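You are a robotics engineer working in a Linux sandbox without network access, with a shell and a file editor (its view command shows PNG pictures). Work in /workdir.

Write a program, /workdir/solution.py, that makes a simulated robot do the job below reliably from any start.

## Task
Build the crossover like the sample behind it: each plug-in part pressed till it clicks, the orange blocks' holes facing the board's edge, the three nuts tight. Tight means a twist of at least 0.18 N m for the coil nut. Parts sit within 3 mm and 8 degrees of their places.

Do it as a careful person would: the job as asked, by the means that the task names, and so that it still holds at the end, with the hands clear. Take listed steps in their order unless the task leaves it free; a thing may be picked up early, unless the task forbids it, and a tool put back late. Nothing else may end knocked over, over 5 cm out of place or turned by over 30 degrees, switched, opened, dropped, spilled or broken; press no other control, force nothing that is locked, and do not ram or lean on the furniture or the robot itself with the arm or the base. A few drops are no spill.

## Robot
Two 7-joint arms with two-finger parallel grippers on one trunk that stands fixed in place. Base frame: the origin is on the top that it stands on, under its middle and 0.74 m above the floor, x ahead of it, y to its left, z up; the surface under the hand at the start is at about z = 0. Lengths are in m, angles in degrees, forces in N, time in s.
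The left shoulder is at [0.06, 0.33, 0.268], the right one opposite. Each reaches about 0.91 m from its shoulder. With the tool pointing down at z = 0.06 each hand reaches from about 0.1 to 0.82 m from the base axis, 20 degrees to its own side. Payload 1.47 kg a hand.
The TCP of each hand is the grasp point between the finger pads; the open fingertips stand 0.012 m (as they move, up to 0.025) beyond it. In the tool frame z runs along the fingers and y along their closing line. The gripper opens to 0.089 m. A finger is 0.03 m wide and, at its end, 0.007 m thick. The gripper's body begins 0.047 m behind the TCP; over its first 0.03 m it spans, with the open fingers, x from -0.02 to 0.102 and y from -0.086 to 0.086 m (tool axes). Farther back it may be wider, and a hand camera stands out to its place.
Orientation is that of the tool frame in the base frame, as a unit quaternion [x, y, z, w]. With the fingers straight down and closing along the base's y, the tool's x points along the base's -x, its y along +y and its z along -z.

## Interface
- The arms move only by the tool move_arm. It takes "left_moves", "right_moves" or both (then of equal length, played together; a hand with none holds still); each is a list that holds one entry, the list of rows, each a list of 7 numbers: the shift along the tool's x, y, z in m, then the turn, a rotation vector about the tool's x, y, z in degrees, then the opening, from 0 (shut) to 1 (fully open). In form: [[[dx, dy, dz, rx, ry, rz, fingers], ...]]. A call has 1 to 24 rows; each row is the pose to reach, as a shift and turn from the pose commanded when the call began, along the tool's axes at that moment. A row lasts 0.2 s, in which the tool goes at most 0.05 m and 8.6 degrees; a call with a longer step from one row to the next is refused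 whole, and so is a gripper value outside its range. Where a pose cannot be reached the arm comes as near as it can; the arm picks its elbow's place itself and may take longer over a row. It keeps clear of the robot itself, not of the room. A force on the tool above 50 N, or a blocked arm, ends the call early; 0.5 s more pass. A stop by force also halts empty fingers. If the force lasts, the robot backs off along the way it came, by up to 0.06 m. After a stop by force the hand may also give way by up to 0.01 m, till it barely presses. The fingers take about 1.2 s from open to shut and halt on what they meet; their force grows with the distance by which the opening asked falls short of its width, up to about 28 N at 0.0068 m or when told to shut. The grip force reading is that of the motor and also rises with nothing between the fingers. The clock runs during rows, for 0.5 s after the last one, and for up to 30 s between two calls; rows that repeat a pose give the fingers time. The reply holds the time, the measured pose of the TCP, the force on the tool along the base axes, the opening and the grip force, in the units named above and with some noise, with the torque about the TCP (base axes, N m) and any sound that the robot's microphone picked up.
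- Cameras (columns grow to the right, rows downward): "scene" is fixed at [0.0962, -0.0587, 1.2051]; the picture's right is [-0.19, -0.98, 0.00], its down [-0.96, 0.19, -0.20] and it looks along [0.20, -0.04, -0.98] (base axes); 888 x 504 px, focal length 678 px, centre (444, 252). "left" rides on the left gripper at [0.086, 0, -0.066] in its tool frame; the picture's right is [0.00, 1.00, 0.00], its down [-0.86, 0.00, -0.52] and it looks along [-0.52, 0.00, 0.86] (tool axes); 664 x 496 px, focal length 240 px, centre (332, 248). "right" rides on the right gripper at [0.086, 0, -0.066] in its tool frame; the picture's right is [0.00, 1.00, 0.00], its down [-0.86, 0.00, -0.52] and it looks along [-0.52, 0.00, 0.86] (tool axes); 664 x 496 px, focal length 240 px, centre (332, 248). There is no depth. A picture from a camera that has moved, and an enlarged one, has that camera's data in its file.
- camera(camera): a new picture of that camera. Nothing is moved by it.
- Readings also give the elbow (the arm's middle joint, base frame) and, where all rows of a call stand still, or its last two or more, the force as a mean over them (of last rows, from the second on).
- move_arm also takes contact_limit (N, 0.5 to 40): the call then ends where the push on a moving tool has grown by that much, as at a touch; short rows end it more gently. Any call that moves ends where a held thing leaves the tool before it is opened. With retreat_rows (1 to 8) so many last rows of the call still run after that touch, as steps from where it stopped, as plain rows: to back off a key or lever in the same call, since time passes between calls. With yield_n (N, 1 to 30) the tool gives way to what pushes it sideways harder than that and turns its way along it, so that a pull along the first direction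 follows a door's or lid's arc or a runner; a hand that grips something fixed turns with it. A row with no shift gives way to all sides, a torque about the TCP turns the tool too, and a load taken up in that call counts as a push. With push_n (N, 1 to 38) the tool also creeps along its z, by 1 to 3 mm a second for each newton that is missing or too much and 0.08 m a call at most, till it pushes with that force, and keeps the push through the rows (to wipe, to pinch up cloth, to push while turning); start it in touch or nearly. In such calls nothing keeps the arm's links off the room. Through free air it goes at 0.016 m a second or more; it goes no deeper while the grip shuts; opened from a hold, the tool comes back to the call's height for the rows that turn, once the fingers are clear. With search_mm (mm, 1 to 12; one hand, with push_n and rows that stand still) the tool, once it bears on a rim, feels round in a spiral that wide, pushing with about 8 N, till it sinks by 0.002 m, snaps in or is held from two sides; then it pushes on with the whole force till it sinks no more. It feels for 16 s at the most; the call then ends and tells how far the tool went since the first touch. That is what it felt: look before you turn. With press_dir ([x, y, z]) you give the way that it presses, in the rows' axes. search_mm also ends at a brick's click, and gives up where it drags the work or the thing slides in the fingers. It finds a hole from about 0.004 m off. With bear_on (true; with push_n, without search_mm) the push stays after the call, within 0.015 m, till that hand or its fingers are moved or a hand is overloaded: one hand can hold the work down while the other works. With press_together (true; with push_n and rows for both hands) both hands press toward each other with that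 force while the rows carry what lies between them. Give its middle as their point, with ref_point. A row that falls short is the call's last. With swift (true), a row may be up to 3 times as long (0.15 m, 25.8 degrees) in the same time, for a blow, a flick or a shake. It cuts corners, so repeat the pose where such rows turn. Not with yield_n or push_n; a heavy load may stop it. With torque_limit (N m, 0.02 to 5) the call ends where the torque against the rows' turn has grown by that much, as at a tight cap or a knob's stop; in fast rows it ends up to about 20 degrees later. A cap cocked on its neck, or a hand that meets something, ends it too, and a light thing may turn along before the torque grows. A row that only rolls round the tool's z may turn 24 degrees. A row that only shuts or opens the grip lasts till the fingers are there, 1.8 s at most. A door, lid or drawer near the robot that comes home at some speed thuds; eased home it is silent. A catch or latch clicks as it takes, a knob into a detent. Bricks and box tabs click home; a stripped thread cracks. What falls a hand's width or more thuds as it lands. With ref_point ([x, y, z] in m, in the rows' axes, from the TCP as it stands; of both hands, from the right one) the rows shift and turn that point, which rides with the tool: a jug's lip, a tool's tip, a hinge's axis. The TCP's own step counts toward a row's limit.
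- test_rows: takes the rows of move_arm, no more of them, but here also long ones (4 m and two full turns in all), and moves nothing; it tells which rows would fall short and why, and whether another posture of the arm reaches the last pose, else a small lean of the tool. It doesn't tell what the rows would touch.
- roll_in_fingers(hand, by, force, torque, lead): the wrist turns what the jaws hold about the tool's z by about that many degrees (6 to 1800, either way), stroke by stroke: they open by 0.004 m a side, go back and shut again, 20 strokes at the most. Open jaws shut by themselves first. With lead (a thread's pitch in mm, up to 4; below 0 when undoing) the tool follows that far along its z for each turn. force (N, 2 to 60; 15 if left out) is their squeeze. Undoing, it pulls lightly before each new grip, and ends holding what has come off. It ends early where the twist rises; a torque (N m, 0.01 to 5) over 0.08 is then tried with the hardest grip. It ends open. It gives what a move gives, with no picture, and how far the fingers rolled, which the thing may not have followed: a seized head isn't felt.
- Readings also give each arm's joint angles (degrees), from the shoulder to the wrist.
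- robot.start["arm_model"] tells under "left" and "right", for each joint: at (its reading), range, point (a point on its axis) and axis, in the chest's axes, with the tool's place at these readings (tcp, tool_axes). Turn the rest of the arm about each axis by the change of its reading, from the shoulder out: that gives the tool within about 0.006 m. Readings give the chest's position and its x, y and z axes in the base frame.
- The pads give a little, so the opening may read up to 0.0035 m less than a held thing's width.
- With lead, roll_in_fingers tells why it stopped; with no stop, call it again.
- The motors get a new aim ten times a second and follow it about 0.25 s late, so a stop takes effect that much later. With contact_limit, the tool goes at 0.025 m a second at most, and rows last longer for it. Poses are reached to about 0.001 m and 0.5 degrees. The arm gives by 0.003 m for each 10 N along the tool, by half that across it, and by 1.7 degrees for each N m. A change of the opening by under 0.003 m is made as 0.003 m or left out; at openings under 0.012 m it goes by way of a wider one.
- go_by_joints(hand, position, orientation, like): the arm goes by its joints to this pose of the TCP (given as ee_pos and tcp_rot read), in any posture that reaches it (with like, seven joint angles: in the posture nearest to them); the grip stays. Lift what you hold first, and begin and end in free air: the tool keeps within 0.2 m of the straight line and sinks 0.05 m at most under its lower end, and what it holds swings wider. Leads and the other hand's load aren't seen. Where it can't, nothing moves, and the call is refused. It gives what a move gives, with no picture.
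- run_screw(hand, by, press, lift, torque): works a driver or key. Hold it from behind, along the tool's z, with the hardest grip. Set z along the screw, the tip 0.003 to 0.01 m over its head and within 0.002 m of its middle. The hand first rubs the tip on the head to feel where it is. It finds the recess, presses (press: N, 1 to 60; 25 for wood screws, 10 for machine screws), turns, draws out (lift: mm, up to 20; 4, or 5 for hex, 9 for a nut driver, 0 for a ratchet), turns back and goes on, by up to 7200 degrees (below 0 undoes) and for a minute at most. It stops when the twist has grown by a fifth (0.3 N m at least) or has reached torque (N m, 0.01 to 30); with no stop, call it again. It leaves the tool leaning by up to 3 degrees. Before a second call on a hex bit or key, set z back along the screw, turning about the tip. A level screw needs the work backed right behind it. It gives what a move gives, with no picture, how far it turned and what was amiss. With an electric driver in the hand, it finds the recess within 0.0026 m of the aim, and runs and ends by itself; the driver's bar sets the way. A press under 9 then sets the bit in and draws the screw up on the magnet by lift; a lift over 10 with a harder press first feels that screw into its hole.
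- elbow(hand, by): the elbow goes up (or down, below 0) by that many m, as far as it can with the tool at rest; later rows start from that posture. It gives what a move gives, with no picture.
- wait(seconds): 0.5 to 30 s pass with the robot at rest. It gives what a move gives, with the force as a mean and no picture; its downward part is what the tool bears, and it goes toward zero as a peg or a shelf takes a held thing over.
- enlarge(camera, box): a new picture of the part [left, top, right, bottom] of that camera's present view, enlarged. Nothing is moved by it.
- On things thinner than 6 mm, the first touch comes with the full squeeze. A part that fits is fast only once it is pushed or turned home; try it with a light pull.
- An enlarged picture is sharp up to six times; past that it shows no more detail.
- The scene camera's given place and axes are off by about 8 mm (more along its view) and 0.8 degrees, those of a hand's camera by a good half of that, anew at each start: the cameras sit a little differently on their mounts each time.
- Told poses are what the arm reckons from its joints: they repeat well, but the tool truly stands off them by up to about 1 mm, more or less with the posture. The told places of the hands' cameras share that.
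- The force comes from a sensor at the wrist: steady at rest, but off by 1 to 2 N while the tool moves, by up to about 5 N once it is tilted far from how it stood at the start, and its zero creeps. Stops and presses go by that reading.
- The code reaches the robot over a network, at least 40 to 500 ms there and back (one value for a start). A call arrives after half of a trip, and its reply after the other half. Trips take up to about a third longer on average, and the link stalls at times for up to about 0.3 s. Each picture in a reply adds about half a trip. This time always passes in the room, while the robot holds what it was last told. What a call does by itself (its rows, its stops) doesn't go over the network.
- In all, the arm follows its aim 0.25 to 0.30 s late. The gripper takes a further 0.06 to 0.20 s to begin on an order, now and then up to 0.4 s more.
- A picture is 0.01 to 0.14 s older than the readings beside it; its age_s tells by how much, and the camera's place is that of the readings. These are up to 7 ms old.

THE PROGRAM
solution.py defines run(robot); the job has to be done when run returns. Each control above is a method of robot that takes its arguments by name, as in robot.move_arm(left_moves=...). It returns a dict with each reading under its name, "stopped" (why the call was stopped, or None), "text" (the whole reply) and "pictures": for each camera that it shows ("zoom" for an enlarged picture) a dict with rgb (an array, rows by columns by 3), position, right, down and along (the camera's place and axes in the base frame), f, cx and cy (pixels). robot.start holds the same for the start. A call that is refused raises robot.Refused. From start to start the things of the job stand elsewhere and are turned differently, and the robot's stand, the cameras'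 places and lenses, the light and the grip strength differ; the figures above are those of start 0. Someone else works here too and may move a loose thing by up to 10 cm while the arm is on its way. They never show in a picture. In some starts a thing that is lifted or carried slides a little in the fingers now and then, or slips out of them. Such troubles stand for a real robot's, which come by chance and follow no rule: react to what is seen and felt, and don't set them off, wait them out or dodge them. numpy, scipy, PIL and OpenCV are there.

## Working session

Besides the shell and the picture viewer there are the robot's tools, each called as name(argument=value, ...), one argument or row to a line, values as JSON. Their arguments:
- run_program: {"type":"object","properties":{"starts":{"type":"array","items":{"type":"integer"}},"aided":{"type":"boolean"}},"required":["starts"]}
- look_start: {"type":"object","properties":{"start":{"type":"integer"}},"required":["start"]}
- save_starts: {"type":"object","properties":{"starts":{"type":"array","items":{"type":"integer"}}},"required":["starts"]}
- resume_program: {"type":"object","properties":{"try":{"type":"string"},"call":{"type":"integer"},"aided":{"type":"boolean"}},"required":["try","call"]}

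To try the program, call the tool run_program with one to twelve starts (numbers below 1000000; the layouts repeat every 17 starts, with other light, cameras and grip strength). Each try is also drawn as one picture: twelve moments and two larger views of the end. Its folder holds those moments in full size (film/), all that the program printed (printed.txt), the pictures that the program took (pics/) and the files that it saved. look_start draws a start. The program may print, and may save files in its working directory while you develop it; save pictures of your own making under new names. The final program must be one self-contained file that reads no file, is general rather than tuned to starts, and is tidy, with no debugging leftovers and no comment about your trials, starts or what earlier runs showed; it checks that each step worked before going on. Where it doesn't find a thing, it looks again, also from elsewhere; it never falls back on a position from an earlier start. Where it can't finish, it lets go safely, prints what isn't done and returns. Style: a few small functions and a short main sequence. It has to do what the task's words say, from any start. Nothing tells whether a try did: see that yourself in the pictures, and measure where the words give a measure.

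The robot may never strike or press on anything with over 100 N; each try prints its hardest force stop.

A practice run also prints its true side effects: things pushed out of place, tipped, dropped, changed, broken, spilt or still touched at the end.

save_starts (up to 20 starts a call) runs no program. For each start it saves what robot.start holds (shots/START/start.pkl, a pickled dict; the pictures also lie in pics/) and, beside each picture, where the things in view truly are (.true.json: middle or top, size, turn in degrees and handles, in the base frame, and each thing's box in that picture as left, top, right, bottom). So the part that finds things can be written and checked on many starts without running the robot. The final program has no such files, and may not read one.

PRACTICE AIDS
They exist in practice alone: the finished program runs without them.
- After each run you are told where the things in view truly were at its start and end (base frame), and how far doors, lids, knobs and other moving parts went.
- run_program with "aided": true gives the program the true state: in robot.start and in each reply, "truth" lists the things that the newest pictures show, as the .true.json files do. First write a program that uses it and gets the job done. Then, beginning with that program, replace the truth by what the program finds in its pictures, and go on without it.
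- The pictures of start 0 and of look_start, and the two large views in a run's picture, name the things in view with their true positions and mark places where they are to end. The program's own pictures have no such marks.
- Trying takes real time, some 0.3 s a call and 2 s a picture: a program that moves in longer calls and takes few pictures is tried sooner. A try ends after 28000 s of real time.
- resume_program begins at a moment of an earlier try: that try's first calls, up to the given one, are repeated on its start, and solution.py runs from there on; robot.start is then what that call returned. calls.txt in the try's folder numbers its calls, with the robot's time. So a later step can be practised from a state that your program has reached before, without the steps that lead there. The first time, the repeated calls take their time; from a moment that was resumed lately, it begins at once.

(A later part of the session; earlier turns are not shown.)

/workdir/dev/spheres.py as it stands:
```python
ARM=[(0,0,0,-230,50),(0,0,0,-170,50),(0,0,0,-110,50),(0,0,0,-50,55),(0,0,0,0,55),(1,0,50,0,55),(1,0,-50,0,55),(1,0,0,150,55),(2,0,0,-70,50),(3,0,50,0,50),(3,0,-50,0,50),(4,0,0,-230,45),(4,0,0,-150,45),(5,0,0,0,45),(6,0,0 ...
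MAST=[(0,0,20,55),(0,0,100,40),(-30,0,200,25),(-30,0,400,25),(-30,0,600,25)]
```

run_program(
  starts=[0],
  aided=true,
)

```text
start 0: the program ran to its end; ended at 37 s after 19 calls; force stops 0; side effects: none; picture: runs/013_start0/film.png
truly, at the start (base frame, m): crossover board middle [0.253, -0.121, 0.026], turned -89.0 degrees; large coil middle [0.107, -0.129, 0.016], turned -177.0 degrees; medium coil middle [0.178, 0.098, 0.014], turned 33.0 degrees; small coil middle [0.165, 0.265, 0.011], turned 178.0 degrees; coil nut middle [0.372, 0.061, 0.009], turned -75.0 degrees; coil nut middle [0.272, 0.158, 0.009], turned -109.0 degrees; coil nut middle [0.401, 0.27, 0.009], turned -167.0 degrees; round capacitor middle [0.339, -0.521, 0.013], turned 37.0 degrees; film capacitor middle [0.371, -0.349, 0.009], turned 159.0 degrees; film capacitor middle [0.423, -0.497, 0.007], turned -168.0 degrees; power resistor middle [0.153, -0.379, 0.006], turned -31.0 degrees; power resistor middle [0.429, 0.182, 0.006], turned -16.0 degrees; terminal block middle [0.107, -0.243, 0.011], turned -88.0 degrees; terminal block middle [0.278, -0.323, 0.011], turned -101.0 degrees; terminal block middle [0.295, -0.366, 0.008], turned -167.0 degrees; level link middle [0.349, -0.585, 0.007], turned -33.0 degrees
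truly, at the end (base frame, m): crossover board middle [0.253, -0.121, 0.026], turned -89.0 degrees; large coil middle [0.107, -0.129, 0.016], turned -177.0 degrees; medium coil middle [0.178, 0.098, 0.014], turned 33.0 degrees; small coil middle [0.165, 0.265, 0.011], turned 178.0 degrees; coil nut middle [0.372, 0.061, 0.009], turned -75.0 degrees; coil nut middle [0.272, 0.158, 0.009], turned -109.0 degrees; coil nut middle [0.401, 0.27, 0.009], turned -167.0 degrees; round capacitor middle [0.339, -0.521, 0.013], turned 37.0 degrees; film capacitor middle [0.371, -0.349, 0.009], turned 159.0 degrees; film capacitor middle [0.423, -0.497, 0.007], turned -168.0 degrees; power resistor middle [0.153, -0.379, 0.006], turned -31.0 degrees; power resistor middle [0.429, 0.182, 0.006], turned -16.0 degrees; terminal block middle [0.107, -0.243, 0.011], turned -88.0 degrees; terminal block middle [0.278, -0.323, 0.011], turned -101.0 degrees; terminal block middle [0.295, -0.366, 0.008], turned -167.0 degrees; level link middle [0.349, -0.585, 0.007], turned -33.0 degrees
```

```bash
cd /workdir; python3 dev/t4.py; ls runs/013*/ runs/013*/pics
```

```text
runs/013_start0/:
calls.txt
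film
film.png
log.txt
out.pkl
pics
printed.txt
solution.py

runs/013_start0/pics:
000_left.json
000_left.png
000_right.json
000_right.png
000_scene.json
000_scene.png
005_scene.json
005_scene.png
010_left.json
010_left.png
013_left.json
013_left.png
018_left.json
018_left.png
023_left.json
023_left.png
```

```bash
cd /workdir && ls -la . dev view runs
```

```text
.:
total 40
drwxr-xr-x  8 agent agent 4096 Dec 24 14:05 .
drwxr-xr-x 22 root  root  4096 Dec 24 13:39 ..
drwxr-xr-x  3 agent agent 4096 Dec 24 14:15 dev
drwxr-xr-x  2 agent agent 4096 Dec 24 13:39 pics
drwxr-xr-x 14 agent agent 4096 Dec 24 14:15 runs
drwxr-xr-x 19 agent agent 4096 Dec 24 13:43 shots
-rw-r--r--  1 agent agent  899 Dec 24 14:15 solution.py
drwxr-xr-x  3 agent agent 4096 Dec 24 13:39 start0
drwxr-xr-x  2 agent agent 4096 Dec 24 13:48 view

dev:
total 60
drwxr-xr-x 3 agent agent 4096 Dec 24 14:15 .
drwxr-xr-x 8 agent agent 4096 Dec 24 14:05 ..
drwxr-xr-x 2 agent agent 4096 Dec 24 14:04 __pycache__
-rw-r--r-- 1 agent agent 3502 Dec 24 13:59 boardfit.py
-rw-r--r-- 1 agent agent  489 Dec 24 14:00 fix008.pkl
-rw-r--r-- 1 agent agent  691 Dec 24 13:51 k0.py
-rw-r--r-- 1 agent agent 1762 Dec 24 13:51 kin.py
-rw-r--r-- 1 agent agent 2699 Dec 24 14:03 lib0.py
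-rw-r--r-- 1 agent agent  322 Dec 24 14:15 spheres.py
-rw-r--r-- 1 agent agent  926 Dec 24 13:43 summ.py
-rw-r--r-- 1 agent agent 1035 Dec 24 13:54 t1.py
-rw-r--r-- 1 agent agent  807 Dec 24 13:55 t2.py
-rw-r--r-- 1 agent agent 1080 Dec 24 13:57 t3.py
-rw-r--r-- 1 agent agent 1216 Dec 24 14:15 t4.py
-rw-r--r-- 1 agent agent  625 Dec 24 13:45 tile.py

runs:
total 56
drwxr-xr-x 14 agent agent 4096 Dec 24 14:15 .
drwxr-xr-x  8 agent agent 4096 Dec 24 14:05 ..
drwxr-xr-x  3 agent agent 4096 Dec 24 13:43 002_start1
drwxr-xr-x  4 agent agent 4096 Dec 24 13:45 003_start0
drwxr-xr-x  4 agent agent 4096 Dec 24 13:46 004_start0
drwxr-xr-x  4 agent agent 4096 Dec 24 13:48 005_start0
drwxr-xr-x  4 agent agent 4096 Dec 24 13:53 006_start0
drwxr-xr-x  4 agent agent 4096 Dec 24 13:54 007_start0
drwxr-xr-x  4 agent agent 4096 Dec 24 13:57 008_start0
drwxr-xr-x  4 agent agent 4096 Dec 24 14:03 009_start0
drwxr-xr-x  4 agent agent 4096 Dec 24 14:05 010_start0
drwxr-xr-x  4 agent agent 4096 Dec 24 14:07 011_start0
drwxr-xr-x  4 agent agent 4096 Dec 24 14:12 012_start0
drwxr-xr-x  4 agent agent 4096 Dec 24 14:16 013_start0

view:
total 14240
drwxr-xr-x 2 agent agent    4096 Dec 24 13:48 .
drwxr-xr-x 8 agent agent    4096 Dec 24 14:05 ..
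-rw-r--r-- 1 agent agent 2717549 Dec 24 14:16 a.png
-rw-r--r-- 1 agent agent 1372180 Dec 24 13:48 b.png
-rw-r--r-- 1 agent agent 3595734 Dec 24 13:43 scenes0.png
-rw-r--r-- 1 agent agent 3757669 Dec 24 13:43 scenes1.png
-rw-r--r-- 1 agent agent 3120406 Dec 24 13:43 scenes2.png
```

View /workdir/view/a.png

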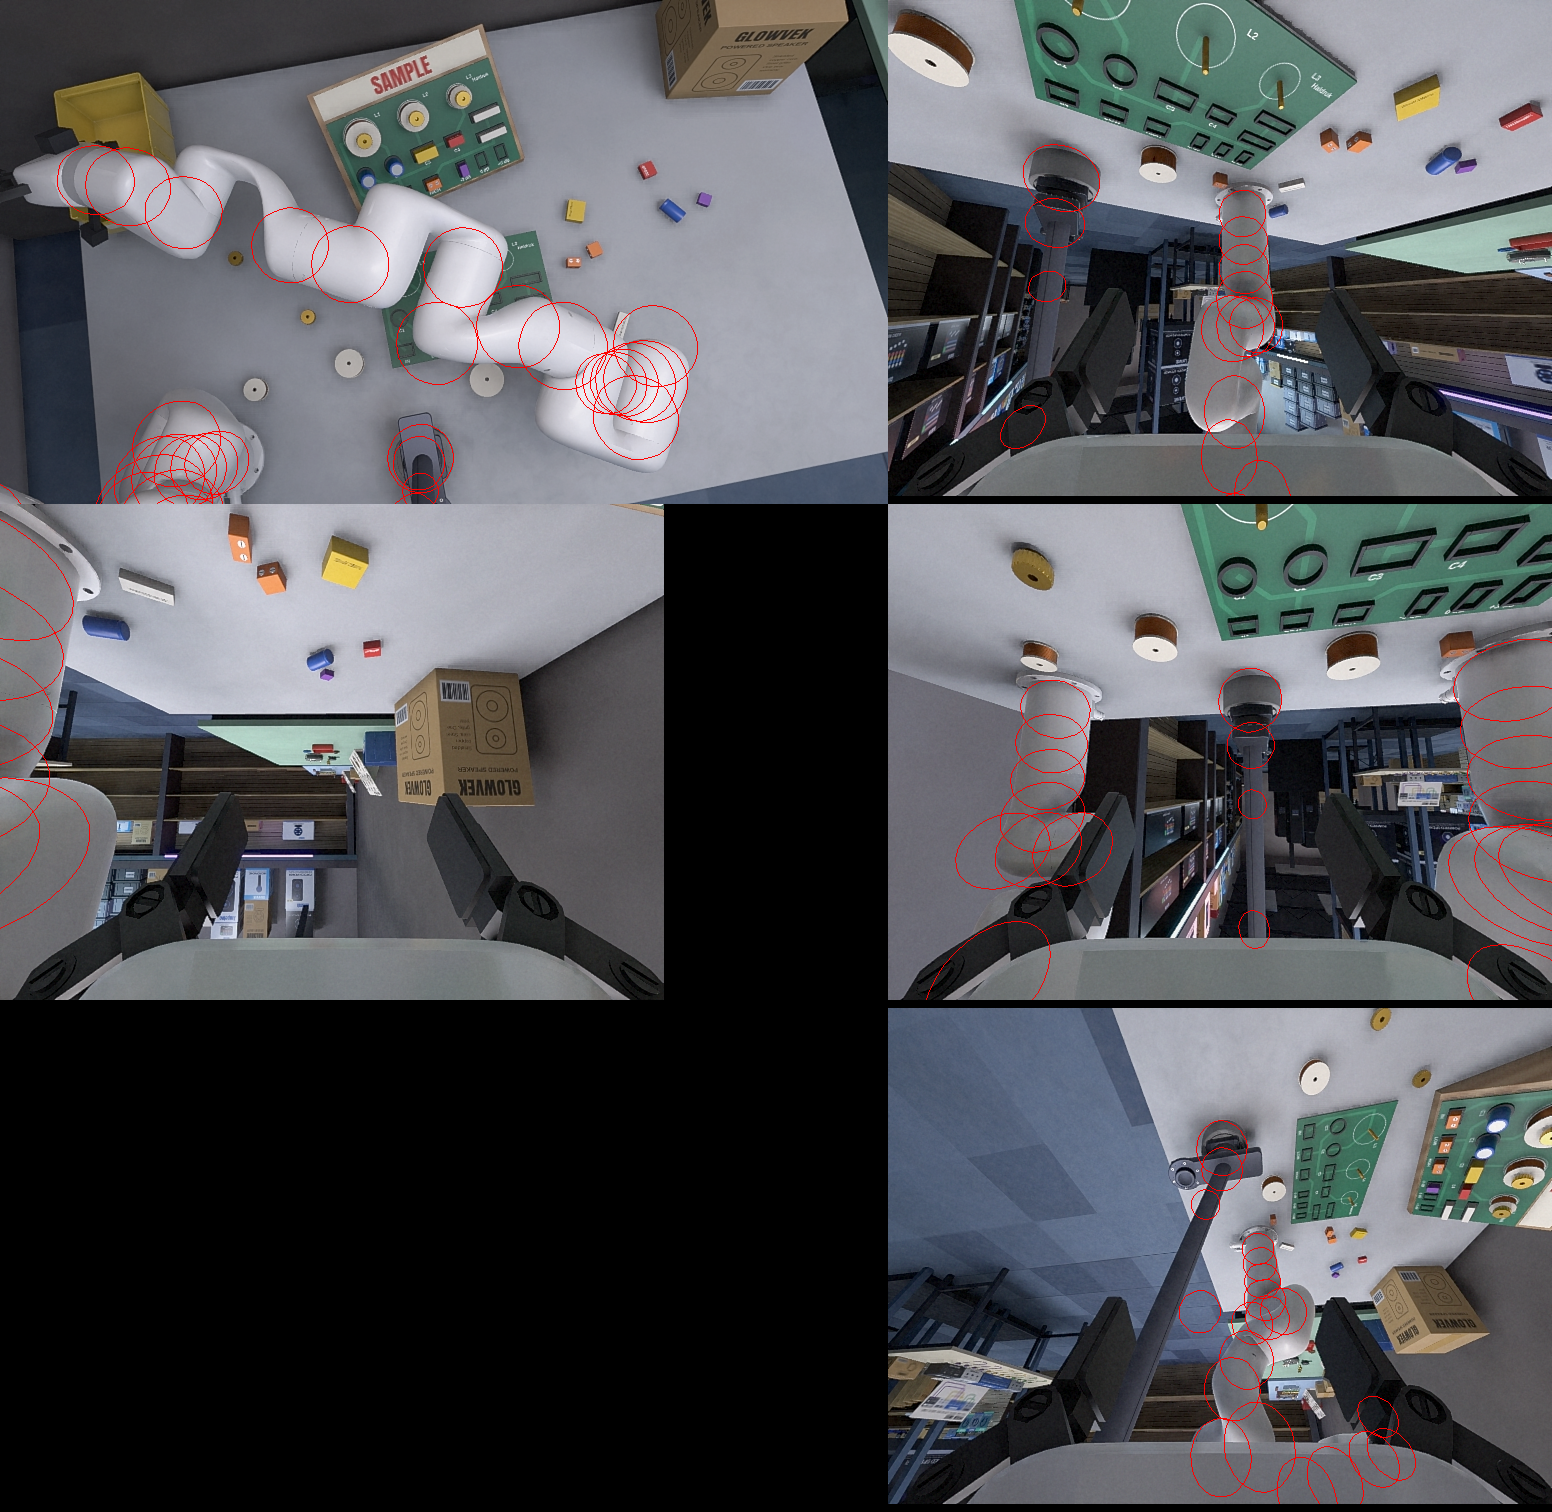

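```bash
cd /workdir && cat dev/kin.py dev/lib0.py dev/spheres.py dev/t4.py dev/boardfit.py dev/tile.py dev/summ.py; cat solution.py
```

```text
import numpy as np
from scipy.spatial.transform import Rotation as Rot
class Kin:
    def __init__(s, start, n):
        m=start['arm_model'][n]
        R,t=Rot.identity(),np.zeros(3); pts=[];axs=[]
        for p,a,q in zip(np.array(m['point']),np.array(m['axis']),m['at']):
            pts.append(R.apply(p)+t); axs.append(np.round(R.apply(a)))
            r=Rot.from_rotvec(-q*a/np.linalg.norm(a),degrees=True)
            t,R=t+R.apply(p-r.apply(p)),R*r
        pts.append(R.apply(m['tcp'])+t)
        s.first=pts[0]+start['chest position']; s.links=np.diff(pts,axis=0); s.axes=np.array(axs)
        s.tool=np.round(R.apply(np.array(m['tool_axes']))).T
        s.lo,s.hi=np.radians(m['range']).T
        s.K=np.array([np.cross(np.eye(3),a) for a in s.axes]); s.K2=s.K@s.K
    def fk(s,q):
        q=np.atleast_2d(q); n=len(q)
        P=np.empty((n,8,3));F=np.empty((n,8,3,3)); P[:,0]=s.first; R=np.eye(3)
        for j in range(7):
            R=R@(np.eye(3)+np.sin(q[:,j,None,None])*s.K[j]+(1-np.cos(q[:,j,None,None]))*s.K2[j])
            F[:,j]=R; P[:,j+1]=P[:,j]+R@s.links[j]
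        F[:,7]=R@s.tool
        return P,F
    def ik(s,p,R,q,it=30,margin=0.0):
        q=np.atleast_2d(q).copy()
        for i in range(it+1):
            P,F=s.fk(q)
            w=Rot.from_matrix(R@F[:,7].transpose(0,2,1)).as_rotvec()
            e=np.concatenate([p-P[:,7],0.25*w],1)
            if i==it: break
            A=np.einsum('njab,jb->nja',F[:,:7],s.axes)
            J=np.concatenate([np.cross(A,P[:,7:]-P[:,:7]),0.25*A],2)
            dq=(J@np.linalg.solve(J.transpose(0,2,1)@J+2e-4*np.eye(6),e[...,None]))[...,0]
            q=np.clip(q+dq*np.minimum(1,0.5/(abs(dq).max(1,keepdims=True)+1e-9)),s.lo+margin,s.hi-margin)
        return q,np.linalg.norm(e,axis=1)
import numpy as np, time, os, pickle
from scipy.spatial.transform import Rotation as Rot
LOG=open("log.txt","a")
CAMP=np.array([0.086,0,-0.066]); CAMZ=np.array([-0.5183,0,0.8553])
def frame(yaw, tilt=0):
    return Rot.from_euler('z', yaw, degrees=True) * Rot.from_quat([0,1,0,0]) * Rot.from_euler('y', tilt, degrees=True)
class H:
    def __init__(s, robot, name):
        s.r=robot; s.n=name; s.p=np.array(robot.start[name+'_ee_pos']); s.R=Rot.from_quat(robot.start[name+'_tcp_rot']); s.g=1
    def go(s,p,R,g=None,v=0.045,extra=0,**kw):
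        p=np.array(p,float)
        if g is not None: s.g=g
        while 1:
            d=s.R.inv().apply(p-s.p); w=(s.R.inv()*R).as_rotvec(degrees=True)
            n=int(max(np.linalg.norm(d)/v,np.linalg.norm(w)/8))+1
            m=min(n,24)
            rows=[[*(d*k/n),*(w*k/n),s.g] for k in range(1,m+1)]
            rows+=[rows[-1]]*min(extra,24-m)
            o=s.r.move_arm(**{s.n+'_moves':[[list(map(float,r)) for r in rows]]},**kw)
            s.p=s.p+s.R.apply(d*m/n); s.R=s.R*Rot.from_rotvec(w*m/n,degrees=True)
            if m==n or o['stopped']: break
        s.o=o
        e=np.linalg.norm(np.array(o[s.n+'_ee_pos'])-p)
        if o['stopped'] or e>0.004 or kw.get('push_n'):
            print("  !",s.n,(o["stopped"] or "")[:60],round(e,4),o[s.n+"_ee_pos"],o[s.n+"_contact_force"],o[s.n+"_grip_width"],[l for l in s.odd(o) if "joints allow" not in l and "changed by as much" not in l],file=LOG,flush=True)
            s.p=np.array(o[s.n+'_ee_pos']); s.R=Rot.from_quat(o[s.n+'_tcp_rot'])
        return o
    def odd(s,o):
        return [l for l in o['text'].split('\n') if not l.startswith(('left_','right_','chest','clock'))]
    def lookat(s,t,yaw,tilt,dist=0.2,span=0.09):
        R=frame(yaw,tilt); t=np.array(t,float)
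        s.go(t-R.apply(CAMZ)*dist-R.apply(CAMP),R)
        h=span/2/dist*239.7
        return s.r.enlarge(camera=s.n,box=[int(332-h),int(248-h*.747),int(332+h),int(248+h*.747)])
from kin import Kin
np.set_printoptions(precision=4,suppress=True,linewidth=160)
def jump(h,p,Rm,pref=None):
    K=h.K=getattr(h,'K',None) or Kin(h.r.start,h.n)
    rng=np.random.default_rng(0)
    q,e=K.ik(np.array(p,float),Rm.as_matrix(),rng.uniform(K.lo,K.hi,(200,7))*0.7,60,0.15)
    q=q[e<1e-4]; P,F=K.fk(q)
    c=-np.minimum(q-K.lo,K.hi-q).min(1)*0.3-P[:,3,2]*3-P[:,4,2]*3+0.1*abs(q[:,4])+0.05*abs(q[:,0])
    qq=q[c.argmin()]
    o=h.r.go_by_joints(hand=h.n,position=list(map(float,p)),orientation=list(Rm.as_quat()),like=list(np.degrees(qq)))
    h.p=np.array(p,float);h.R=Rm;h.o=o
    if o['stopped'] or np.linalg.norm(o[h.n+'_ee_pos']-h.p)>0.004:
        print('JUMP',o['text'],file=LOG,flush=True); raise SystemExit
    return o
ARM=[(0,0,0,-230,50),(0,0,0,-170,50),(0,0,0,-110,50),(0,0,0,-50,55),(0,0,0,0,55),(1,0,50,0,55),(1,0,-50,0,55),(1,0,0,150,55),(2,0,0,-70,50),(3,0,50,0,50),(3,0,-50,0,50),(4,0,0,-230,45),(4,0,0,-150,45),(5,0,0,0,45),(6,0,0,-90,45),(6,0,0,-20,42)]
MAST=[(0,0,20,55),(0,0,100,40),(-30,0,200,25),(-30,0,400,25),(-30,0,600,25)]
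import pickle,glob,cv2,numpy as np,sys
sys.path.insert(0,'dev');from kin import Kin
st=pickle.load(open('shots/0/start.pkl','rb'))
out=pickle.load(open(sorted(glob.glob('runs/*/out.pkl'))[-1],'rb'));ims=[]
exec(open('dev/spheres.py').read())
for o,c in out:
    im=(255*(c['rgb']/255)**0.8).astype('u1')[:,:,::-1].copy()
    S=[]
    for n in ('left','right'):
        P,F=Kin(st,n).fk(np.radians(o[n+'_joint angles']))
        S+=[(P[0,j]+F[0,j]@np.array(v)/1e3,r/1e3) for j,*v,r in ARM]
    S+=[(np.array(v)/1e3,r/1e3) for *v,r in MAST]
    for p,r in S:
        d=p-c['position'];z=d@c['along']
        if z<r*2.2: continue
        a=np.cross(d,c['down']);a/=np.linalg.norm(a);b=np.cross(d,a);b/=np.linalg.norm(b);t=np.linspace(0,6.3,30)[:,None]
        D=d+r*(a*np.cos(t)+b*np.sin(t));z=D@c['along']
        cv2.polylines(im,[np.c_[c['cx']+c['f']*D@c['right']/z,c['cy']+c['f']*D@c['down']/z].astype('i4')],0,(0,0,255),1)
    b=np.zeros((504,888 if len(ims)%3==0 else 664,3),'u1');b[:im.shape[0],:im.shape[1]]=im;ims.append(b)
while len(ims)<6: ims.append(ims[1]*0)
cv2.imwrite('view/a.png',np.vstack([np.hstack([ims[0],ims[1]]),np.hstack([ims[3],ims[2]]),np.hstack([ims[0]*0,ims[4]])][:3 if len(out)>4 else 2]))
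import pickle,cv2,numpy as np
from scipy.spatial.transform import Rotation as Rot
from scipy.optimize import least_squares
np.set_printoptions(precision=2,suppress=True,linewidth=160)
out=pickle.load(open('runs/008_start0/out.pkl','rb'))
pics=[c for o,c in out]
def cam(c,fix):
    R=np.array([c['right'],c['down'],c['along']]).T
    R=Rot.from_matrix(R).as_matrix()
    return R@Rot.from_rotvec(fix[3:]).as_matrix(),c['position']+R@fix[:3]
def proj(c,Rc,P):
    d=(P-Rc[1])@Rc[0]; return d[:,:2]/d[:,2:]*c['f']+[c['cx']-.5,c['cy']-.5]
S=np.array([[-122,-12,26,26],[-70,-12,26,26],[-12,-12,39,19],[45,-12,28,15],[112,10,49,13],[112,-28,49,13],[-122,-70,25,17],[-70,-70,25,17],[-18,-70,25,17],[42,-68,14,22],[80,-68,14,22],[118,-68,14,22]],float)
C=np.array([[-102,55,31],[-8,55,26],[78,55,21]])
p0=np.r_[S.ravel(),C.ravel(),3.0,6.0,1.6,0.0]
def loop(x,y,a,b,rnd):
    if rnd:
        t=np.linspace(0,2*np.pi,24,endpoint=False);n=np.c_[np.cos(t),np.sin(t)]
        return [x,y]+n*[a/2,b/2],n
    t=np.linspace(-.33,.33,6 if a<100 else 40);o=t*0+.5
    P=np.r_[np.c_[t,o],np.c_[t,-o],np.c_[o,t],np.c_[-o,t]];n=np.repeat([[0,1],[0,-1],[1,0],[-1,0]],len(t),0)
    return [x,y]+P*[a,b],n
def model(p,eye):
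    S=p[:48].reshape(12,4);C=p[48:57].reshape(3,3);w,h,th,bias=p[57:];Ps=[];Ns=[];K=[]
    def add(P,n,zlo,zhi,sgn,k):
        z=np.where(((eye[:2]-P)*n).sum(1)>0,zlo,zhi);Ps.append(np.c_[P,z]);Ns.append(n*sgn);K.append(np.full(len(P),k))
    add(*loop(0,0,300+bias,190+bias,0),-th,0,1,0)
    for i,(x,y,a,b) in enumerate(S):
        P,n=loop(x,y,a+2*w,b+2*w,i<2);add(P,n,0,h,-1,1)
        P,n=loop(x,y,a,b,i<2);add(P,-n,0,h,-1,2)
    for x,y,r in C:
        add(*loop(x,y,2*r+1.2,2*r+1.2,1),0,0,-1,3);add(*loop(x,y,2*r-1.2,2*r-1.2,1),0,0,1,3)
    return np.vstack(Ps),np.vstack(Ns),np.hstack(K)
B=Rot.from_euler('z',-89,degrees=True).as_matrix();b0=np.array([0.253,-0.121,0.0096])
W=lambda P:P/1e3@B.T+b0
fix=np.tile([-2.6e-3,3.3e-3,-4.5e-3,0,-.002,-.0065],(7,1));p=p0.copy()
feat=[cv2.GaussianBlur(c['rgb'][...,1].astype('f4')-c['rgb'][...,0],(0,0),0.7) for c in pics]
for it,reach in enumerate((6,4,3,2.5,2.5,2.5)):
    obs=[]
    for c,F,fx in zip(pics,feat,fix):
        Rc=cam(c,fx);eye=(Rc[1]-b0)@B*1e3;P,N,K=model(p,eye)
        u=proj(c,Rc,W(P));t=proj(c,Rc,W(P+np.c_[-N[:,1],N[:,0],0*K]*.1))-u;o=proj(c,Rc,W(P+np.c_[N,0*K]*.1))-u
        n=t[:,::-1]*[1,-1];n/=np.linalg.norm(n,axis=1)[:,None];n*=np.sign((n*o).sum(1))[:,None]
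        st=np.arange(-reach-1,reach+1.01,.25);g=u[:,None]+n[:,None]*st[:,None]
        pr=cv2.remap(F,g[...,0].astype('f4'),g[...,1].astype('f4'),cv2.INTER_CUBIC,borderValue=np.nan)
        gr=np.nan_to_num(pr[:,:-8]-pr[:,8:]);k=gr.argmax(1);ok=(gr.max(1)>8)&(k>0)&(k<gr.shape[1]-1)
        
        obs.append((eye,n,u+n*st[4:-4][k][:,None],ok,K))
    def res(x):
        pp=x[42:] if it>2 else p;r=[]
        for c,fx,(eye,n,tg,ok,K) in zip(pics,x[:42].reshape(-1,6),obs):
            r.append((((proj(c,cam(c,fx),W(model(pp,eye)[0]))-tg)*n).sum(1))[ok])
        return np.r_[np.hstack(r),x[:42]*2,(x[42:]-p0)*np.r_[np.tile([3,3,.01,.01],12),np.full(13,.01)] if it>2 else []]
    x=least_squares(res,np.r_[fix.ravel(),p] if it>2 else fix.ravel(),loss='cauchy',f_scale=max(.4,reach/8),x_scale='jac',max_nfev=8)
    fix=x.x[:42].reshape(-1,6);p=x.x[42:] if it>2 else p
    print(it,np.median(abs(x.fun)),len(x.fun))
print(p[:48].reshape(12,4));print(p[48:57].reshape(3,3),p[57:]);print(fix*[1e3,1e3,1e3,57.3,57.3,57.3])
pickle.dump(fix,open('dev/fix008.pkl','wb'))
import sys,cv2,numpy as np
# usage: tile.py out cols scale files...
out,cols,scale=sys.argv[1],int(sys.argv[2]),float(sys.argv[3])
ims=[]
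for f in sys.argv[4:]:
    a=cv2.imread(f); a=cv2.resize(a,(int(664*scale),int(496*scale)) if a.shape[1]!=888 else (int(664*scale),int(664*scale*504/888)),interpolation=cv2.INTER_AREA)
    b=np.zeros((int(496*scale),int(664*scale),3),np.uint8); b[:a.shape[0],:a.shape[1]]=a
    cv2.putText(b,f.split('/')[-1][:-4],(3,14),0,0.45,(0,255,255),1); ims.append(b)
while len(ims)%cols: ims.append(ims[0]*0)
cv2.imwrite(out,np.vstack([np.hstack(ims[i:i+cols]) for i in range(0,len(ims),cols)]))
import json,pickle,numpy as np,cv2
ims=[]
for s in range(17):
    d=pickle.load(open(f'shots/{s}/start.pkl','rb'))
    T={}
    for c in ['scene','left','right']:
        for t in json.load(open(f'shots/{s}/pics/000_{c}.true.json'))['things']:
            T[(t['name'],tuple(t['centre']))]=t
    p=d['pictures']['scene']
    print('start',s,'cam',p['position'],p['along'],p['f'],p['rgb'].shape,'hand f',d['pictures']['left']['f'],d['pictures']['left']['rgb'].shape,'chest',d['chest position'], len(T))
    for k,t in sorted(T.items()): print('   ',t['name'],t['centre'],t['size'],t['yaw'],t['tilt'],t['foot_top_z'], [k for k in t if k not in('name','centre','size','yaw','tilt','foot_top_z','box')])
    ims.append(cv2.resize(p['rgb'][:,:,::-1],(888,504)))
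for k in range(0,17,6):
    a=ims[k:k+6]
    while len(a)<6:a.append(a[0]*0)
    cv2.imwrite(f'view/scenes{k//6}.png',np.vstack([np.hstack(a[i:i+2]) for i in (0,2,4)]))
import sys; sys.path.insert(0,'/workdir/dev')
from lib0 import *
def goq(h,q):
    K=Kin(h.r.start,h.n);P,F=K.fk(np.radians(q))
    h.p=P[0,7];h.R=Rot.from_matrix(F[0,7])
    return h.r.go_by_joints(hand=h.n,position=list(h.p),orientation=list(h.R.as_quat()),like=q)
def run(robot):
    L=H(robot,'left');R=H(robot,'right');out=[]
    def shot(c):
        o=robot.wait(seconds=0.5);out.append((o,robot.camera(camera=c)['pictures'][c]))
    goq(L,[-60,-30,0,120,0,80,-140])
    goq(R,[60,60,0,40,0,20,-140]);shot('scene')
    goq(R,[-30,-10,0,60,0,80,-140])
    jump(L,[0.36,-0.1,0.25],frame(-150,-45));shot('left')
    jump(L,[0.30,0.0,0.2],frame(170,-50));shot('left')
    goq(R,[-90,-10,0,60,0,80,-140])
    jump(L,[0.36,-0.25,0.25],frame(-90,-50));shot('left')
    jump(R,[0.3,-0.5,0.3],frame(0))
    jump(L,[0.02,0.16,0.5],frame(-100,-20));shot('left')
    pickle.dump(out,open('out.pkl','wb'))
```

```bash
cd /workdir && cat > dev/s2.py <<'E'
import json,pickle,numpy as np,collections
np.set_printoptions(precision=3,suppress=True,linewidth=170)
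C=collections.Counter()
for s in range(17):
    d=pickle.load(open(f'shots/{s}/start.pkl','rb'))
    T={}
    for c in ['scene','left','right']:
        for t in json.load(open(f'shots/{s}/pics/000_{c}.true.json'))['things']:
            T[(t['name'],tuple(t['centre']))]=t
    for k,t in T.items(): C[(t['name'].rstrip('0123456789 _'),tuple(t['size']),t['tilt'],tuple(t['foot_top_z']))]+=1
    print(s,np.array(d['chest position']),np.array(d['chest axes'])[0],np.array(d['left_ee_pos']),np.array(d['right_ee_pos']),d['pictures']['left']['f'],d['pictures']['right']['f'],np.array(d['arm_model']['left']['point'][0]))
for k,v in sorted(C.items()): print(k,v)
print(d.keys()); print(d['pictures']['left'].keys()); print(d['arm_model']['left'])
E
python3 dev/s2.py
```

```text
0 [ 0.    -0.     0.268] [ 1. -0.  0.] [0.382 0.083 0.335] [ 0.406 -0.278  0.347] 239.7 239.7 [0.06 0.33 0.  ]
1 [ 0.    -0.     0.268] [ 1. -0.  0.] [ 0.493 -0.004  0.255] [ 0.457 -0.447  0.277] 239.7 239.7 [0.06 0.33 0.  ]
2 [-0.    -0.     0.268] [1. 0. 0.] [ 0.462 -0.003  0.327] [ 0.377 -0.529  0.333] 239.7 239.7 [0.06 0.33 0.  ]
3 [-0.    -0.     0.268] [ 1. -0.  0.] [0.457 0.308 0.282] [ 0.458 -0.067  0.237] 239.7 239.7 [0.06 0.33 0.  ]
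4 [ 0.    -0.     0.268] [ 1. -0.  0.] [0.457 0.075 0.261] [ 0.397 -0.238  0.337] 239.7 239.7 [0.06 0.33 0.  ]
5 [-0.    -0.     0.268] [ 1. -0.  0.] [0.068 0.73  0.301] [0.457 0.074 0.272] 239.7 239.7 [0.06 0.33 0.  ]
6 [ 0.    -0.     0.268] [ 1. -0.  0.] [0.37  0.129 0.325] [ 0.409 -0.217  0.288] 239.7 239.7 [0.06 0.33 0.  ]
7 [-0.     0.     0.268] [1. 0. 0.] [0.399 0.419 0.322] [0.462 0.025 0.318] 239.7 239.7 [0.06 0.33 0.  ]
8 [-0.    -0.     0.268] [ 1. -0.  0.] [0.372 0.121 0.346] [ 0.413 -0.209  0.296] 239.7 239.7 [0.06 0.33 0.  ]
9 [ 0.    -0.     0.268] [ 1. -0.  0.] [0.383 0.081 0.327] [ 0.355 -0.297  0.343] 239.7 239.7 [0.06 0.33 0.  ]
10 [0.    0.    0.268] [ 1. -0.  0.] [0.445 0.461 0.287] [ 0.389 -0.05   0.339] 239.7 239.7 [0.06 0.33 0.  ]
11 [0.    0.    0.268] [ 1. -0.  0.] [ 0.387 -0.06   0.331] [ 0.4   -0.501  0.318] 239.7 239.7 [0.06 0.33 0.  ]
12 [0.    0.    0.268] [ 1. -0.  0.] [0.551 0.316 0.25 ] [ 0.448 -0.113  0.276] 239.7 239.7 [0.06 0.33 0.  ]
13 [-0.    -0.     0.268] [1. 0. 0.] [ 0.463 -0.012  0.269] [ 0.069 -0.73   0.263] 239.7 239.7 [0.06 0.33 0.  ]
14 [-0.     0.     0.268] [1. 0. 0.] [ 0.529 -0.005  0.28 ] [ 0.122 -0.725  0.273] 239.7 239.7 [0.06 0.33 0.  ]
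15 [-0.    -0.     0.268] [ 1. -0.  0.] [0.392 0.245 0.313] [ 0.456 -0.077  0.261] 239.7 239.7 [0.06 0.33 0.  ]
16 [0.    0.    0.268] [ 1. -0.  0.] [0.361 0.153 0.323] [ 0.429 -0.173  0.271] 239.7 239.7 [0.06 0.33 0.  ]
('coil nut', (0.026, 0.026, 0.017), 0, (0.0, 0.017)) 51
('crossover board', (0.3, 0.19, 0.052), 0, (0.0, 0.052)) 17
('film capacitor', (0.027, 0.014, 0.025), 90, (0.0, 0.014)) 17
('film capacitor', (0.038, 0.018, 0.031), 90, (0.0, 0.018)) 17
('large coil', (0.058, 0.058, 0.032), 0, (0.0, 0.032)) 17
('level link', (0.013, 0.021, 0.021), 90, (0.0, 0.013)) 2
('medium coil', (0.048, 0.048, 0.027), 0, (0.0, 0.027)) 17
('power resistor', (0.048, 0.012, 0.019), 90, (0.0, 0.012)) 33
('round capacitor', (0.025, 0.025, 0.042), 90, (0.0, 0.025)) 33
('small coil', (0.038, 0.038, 0.022), 0, (0.0, 0.022)) 17
('terminal block', (0.024, 0.016, 0.022), 0, (0.0, 0.022)) 33
('terminal block', (0.024, 0.016, 0.022), 90, (0.0, 0.016)) 18
dict_keys(['stopped', 'text', 'clock', 'left_ee_pos', 'left_tcp_rot', 'left_contact_force', 'left_torque', 'left_grip_width', 'left_gripper_force', 'left_joint angles', 'left_elbow', 'right_ee_pos', 'right_tcp_rot', 'right_contact_force', 'right_torque', 'right_grip_width', 'right_gripper_force', 'right_joint angles', 'right_elbow', 'chest position', 'chest axes', 'pictures', 'arm_model'])
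dict_keys(['position', 'right', 'down', 'along', 'f', 'cx', 'cy', 'age_s', 'rgb'])
{'at': [61.52, -28.4, -24.19, 125.41, -11.36, 81.09, -138.19], 'range': [[-175.0, 175.0], [-116.0, 118.0], [-175.0, 175.0], [-3.0, 181.0], [-175.0, 175.0], [-95.0, 178.0], [-175.0, 175.0]], 'point': [[0.06, 0.33, 0.0], [0.06, 0.33, 0.0], [-0.0065, 0.4525, 0.2578], [0.0325, 0.4257, 0.2805], [0.3039, 0.2039, 0.3022], [0.3039, 0.2039, 0.3022], [0.3605, 0.1534, 0.2051]], 'axis': [[0.0, 0.0, -1.0], [0.879, 0.4768, 0.0], [0.2268, -0.4181, -0.8796], [0.6299, 0.7518, -0.1949], [-0.7368, 0.6579, 0.156], [0.666, 0.746, -0.0004], [0.0011, -0.0005, 1.0]], 'slides': [False, False, False, False, False, False, False], 'tcp': [0.3604, 0.1534, 0.0553], 'tool_axes': [[-1.0, -0.0009, 0.0011], [-0.0009, 1.0, 0.0005], [-0.0011, 0.0005, -1.0]]}
```

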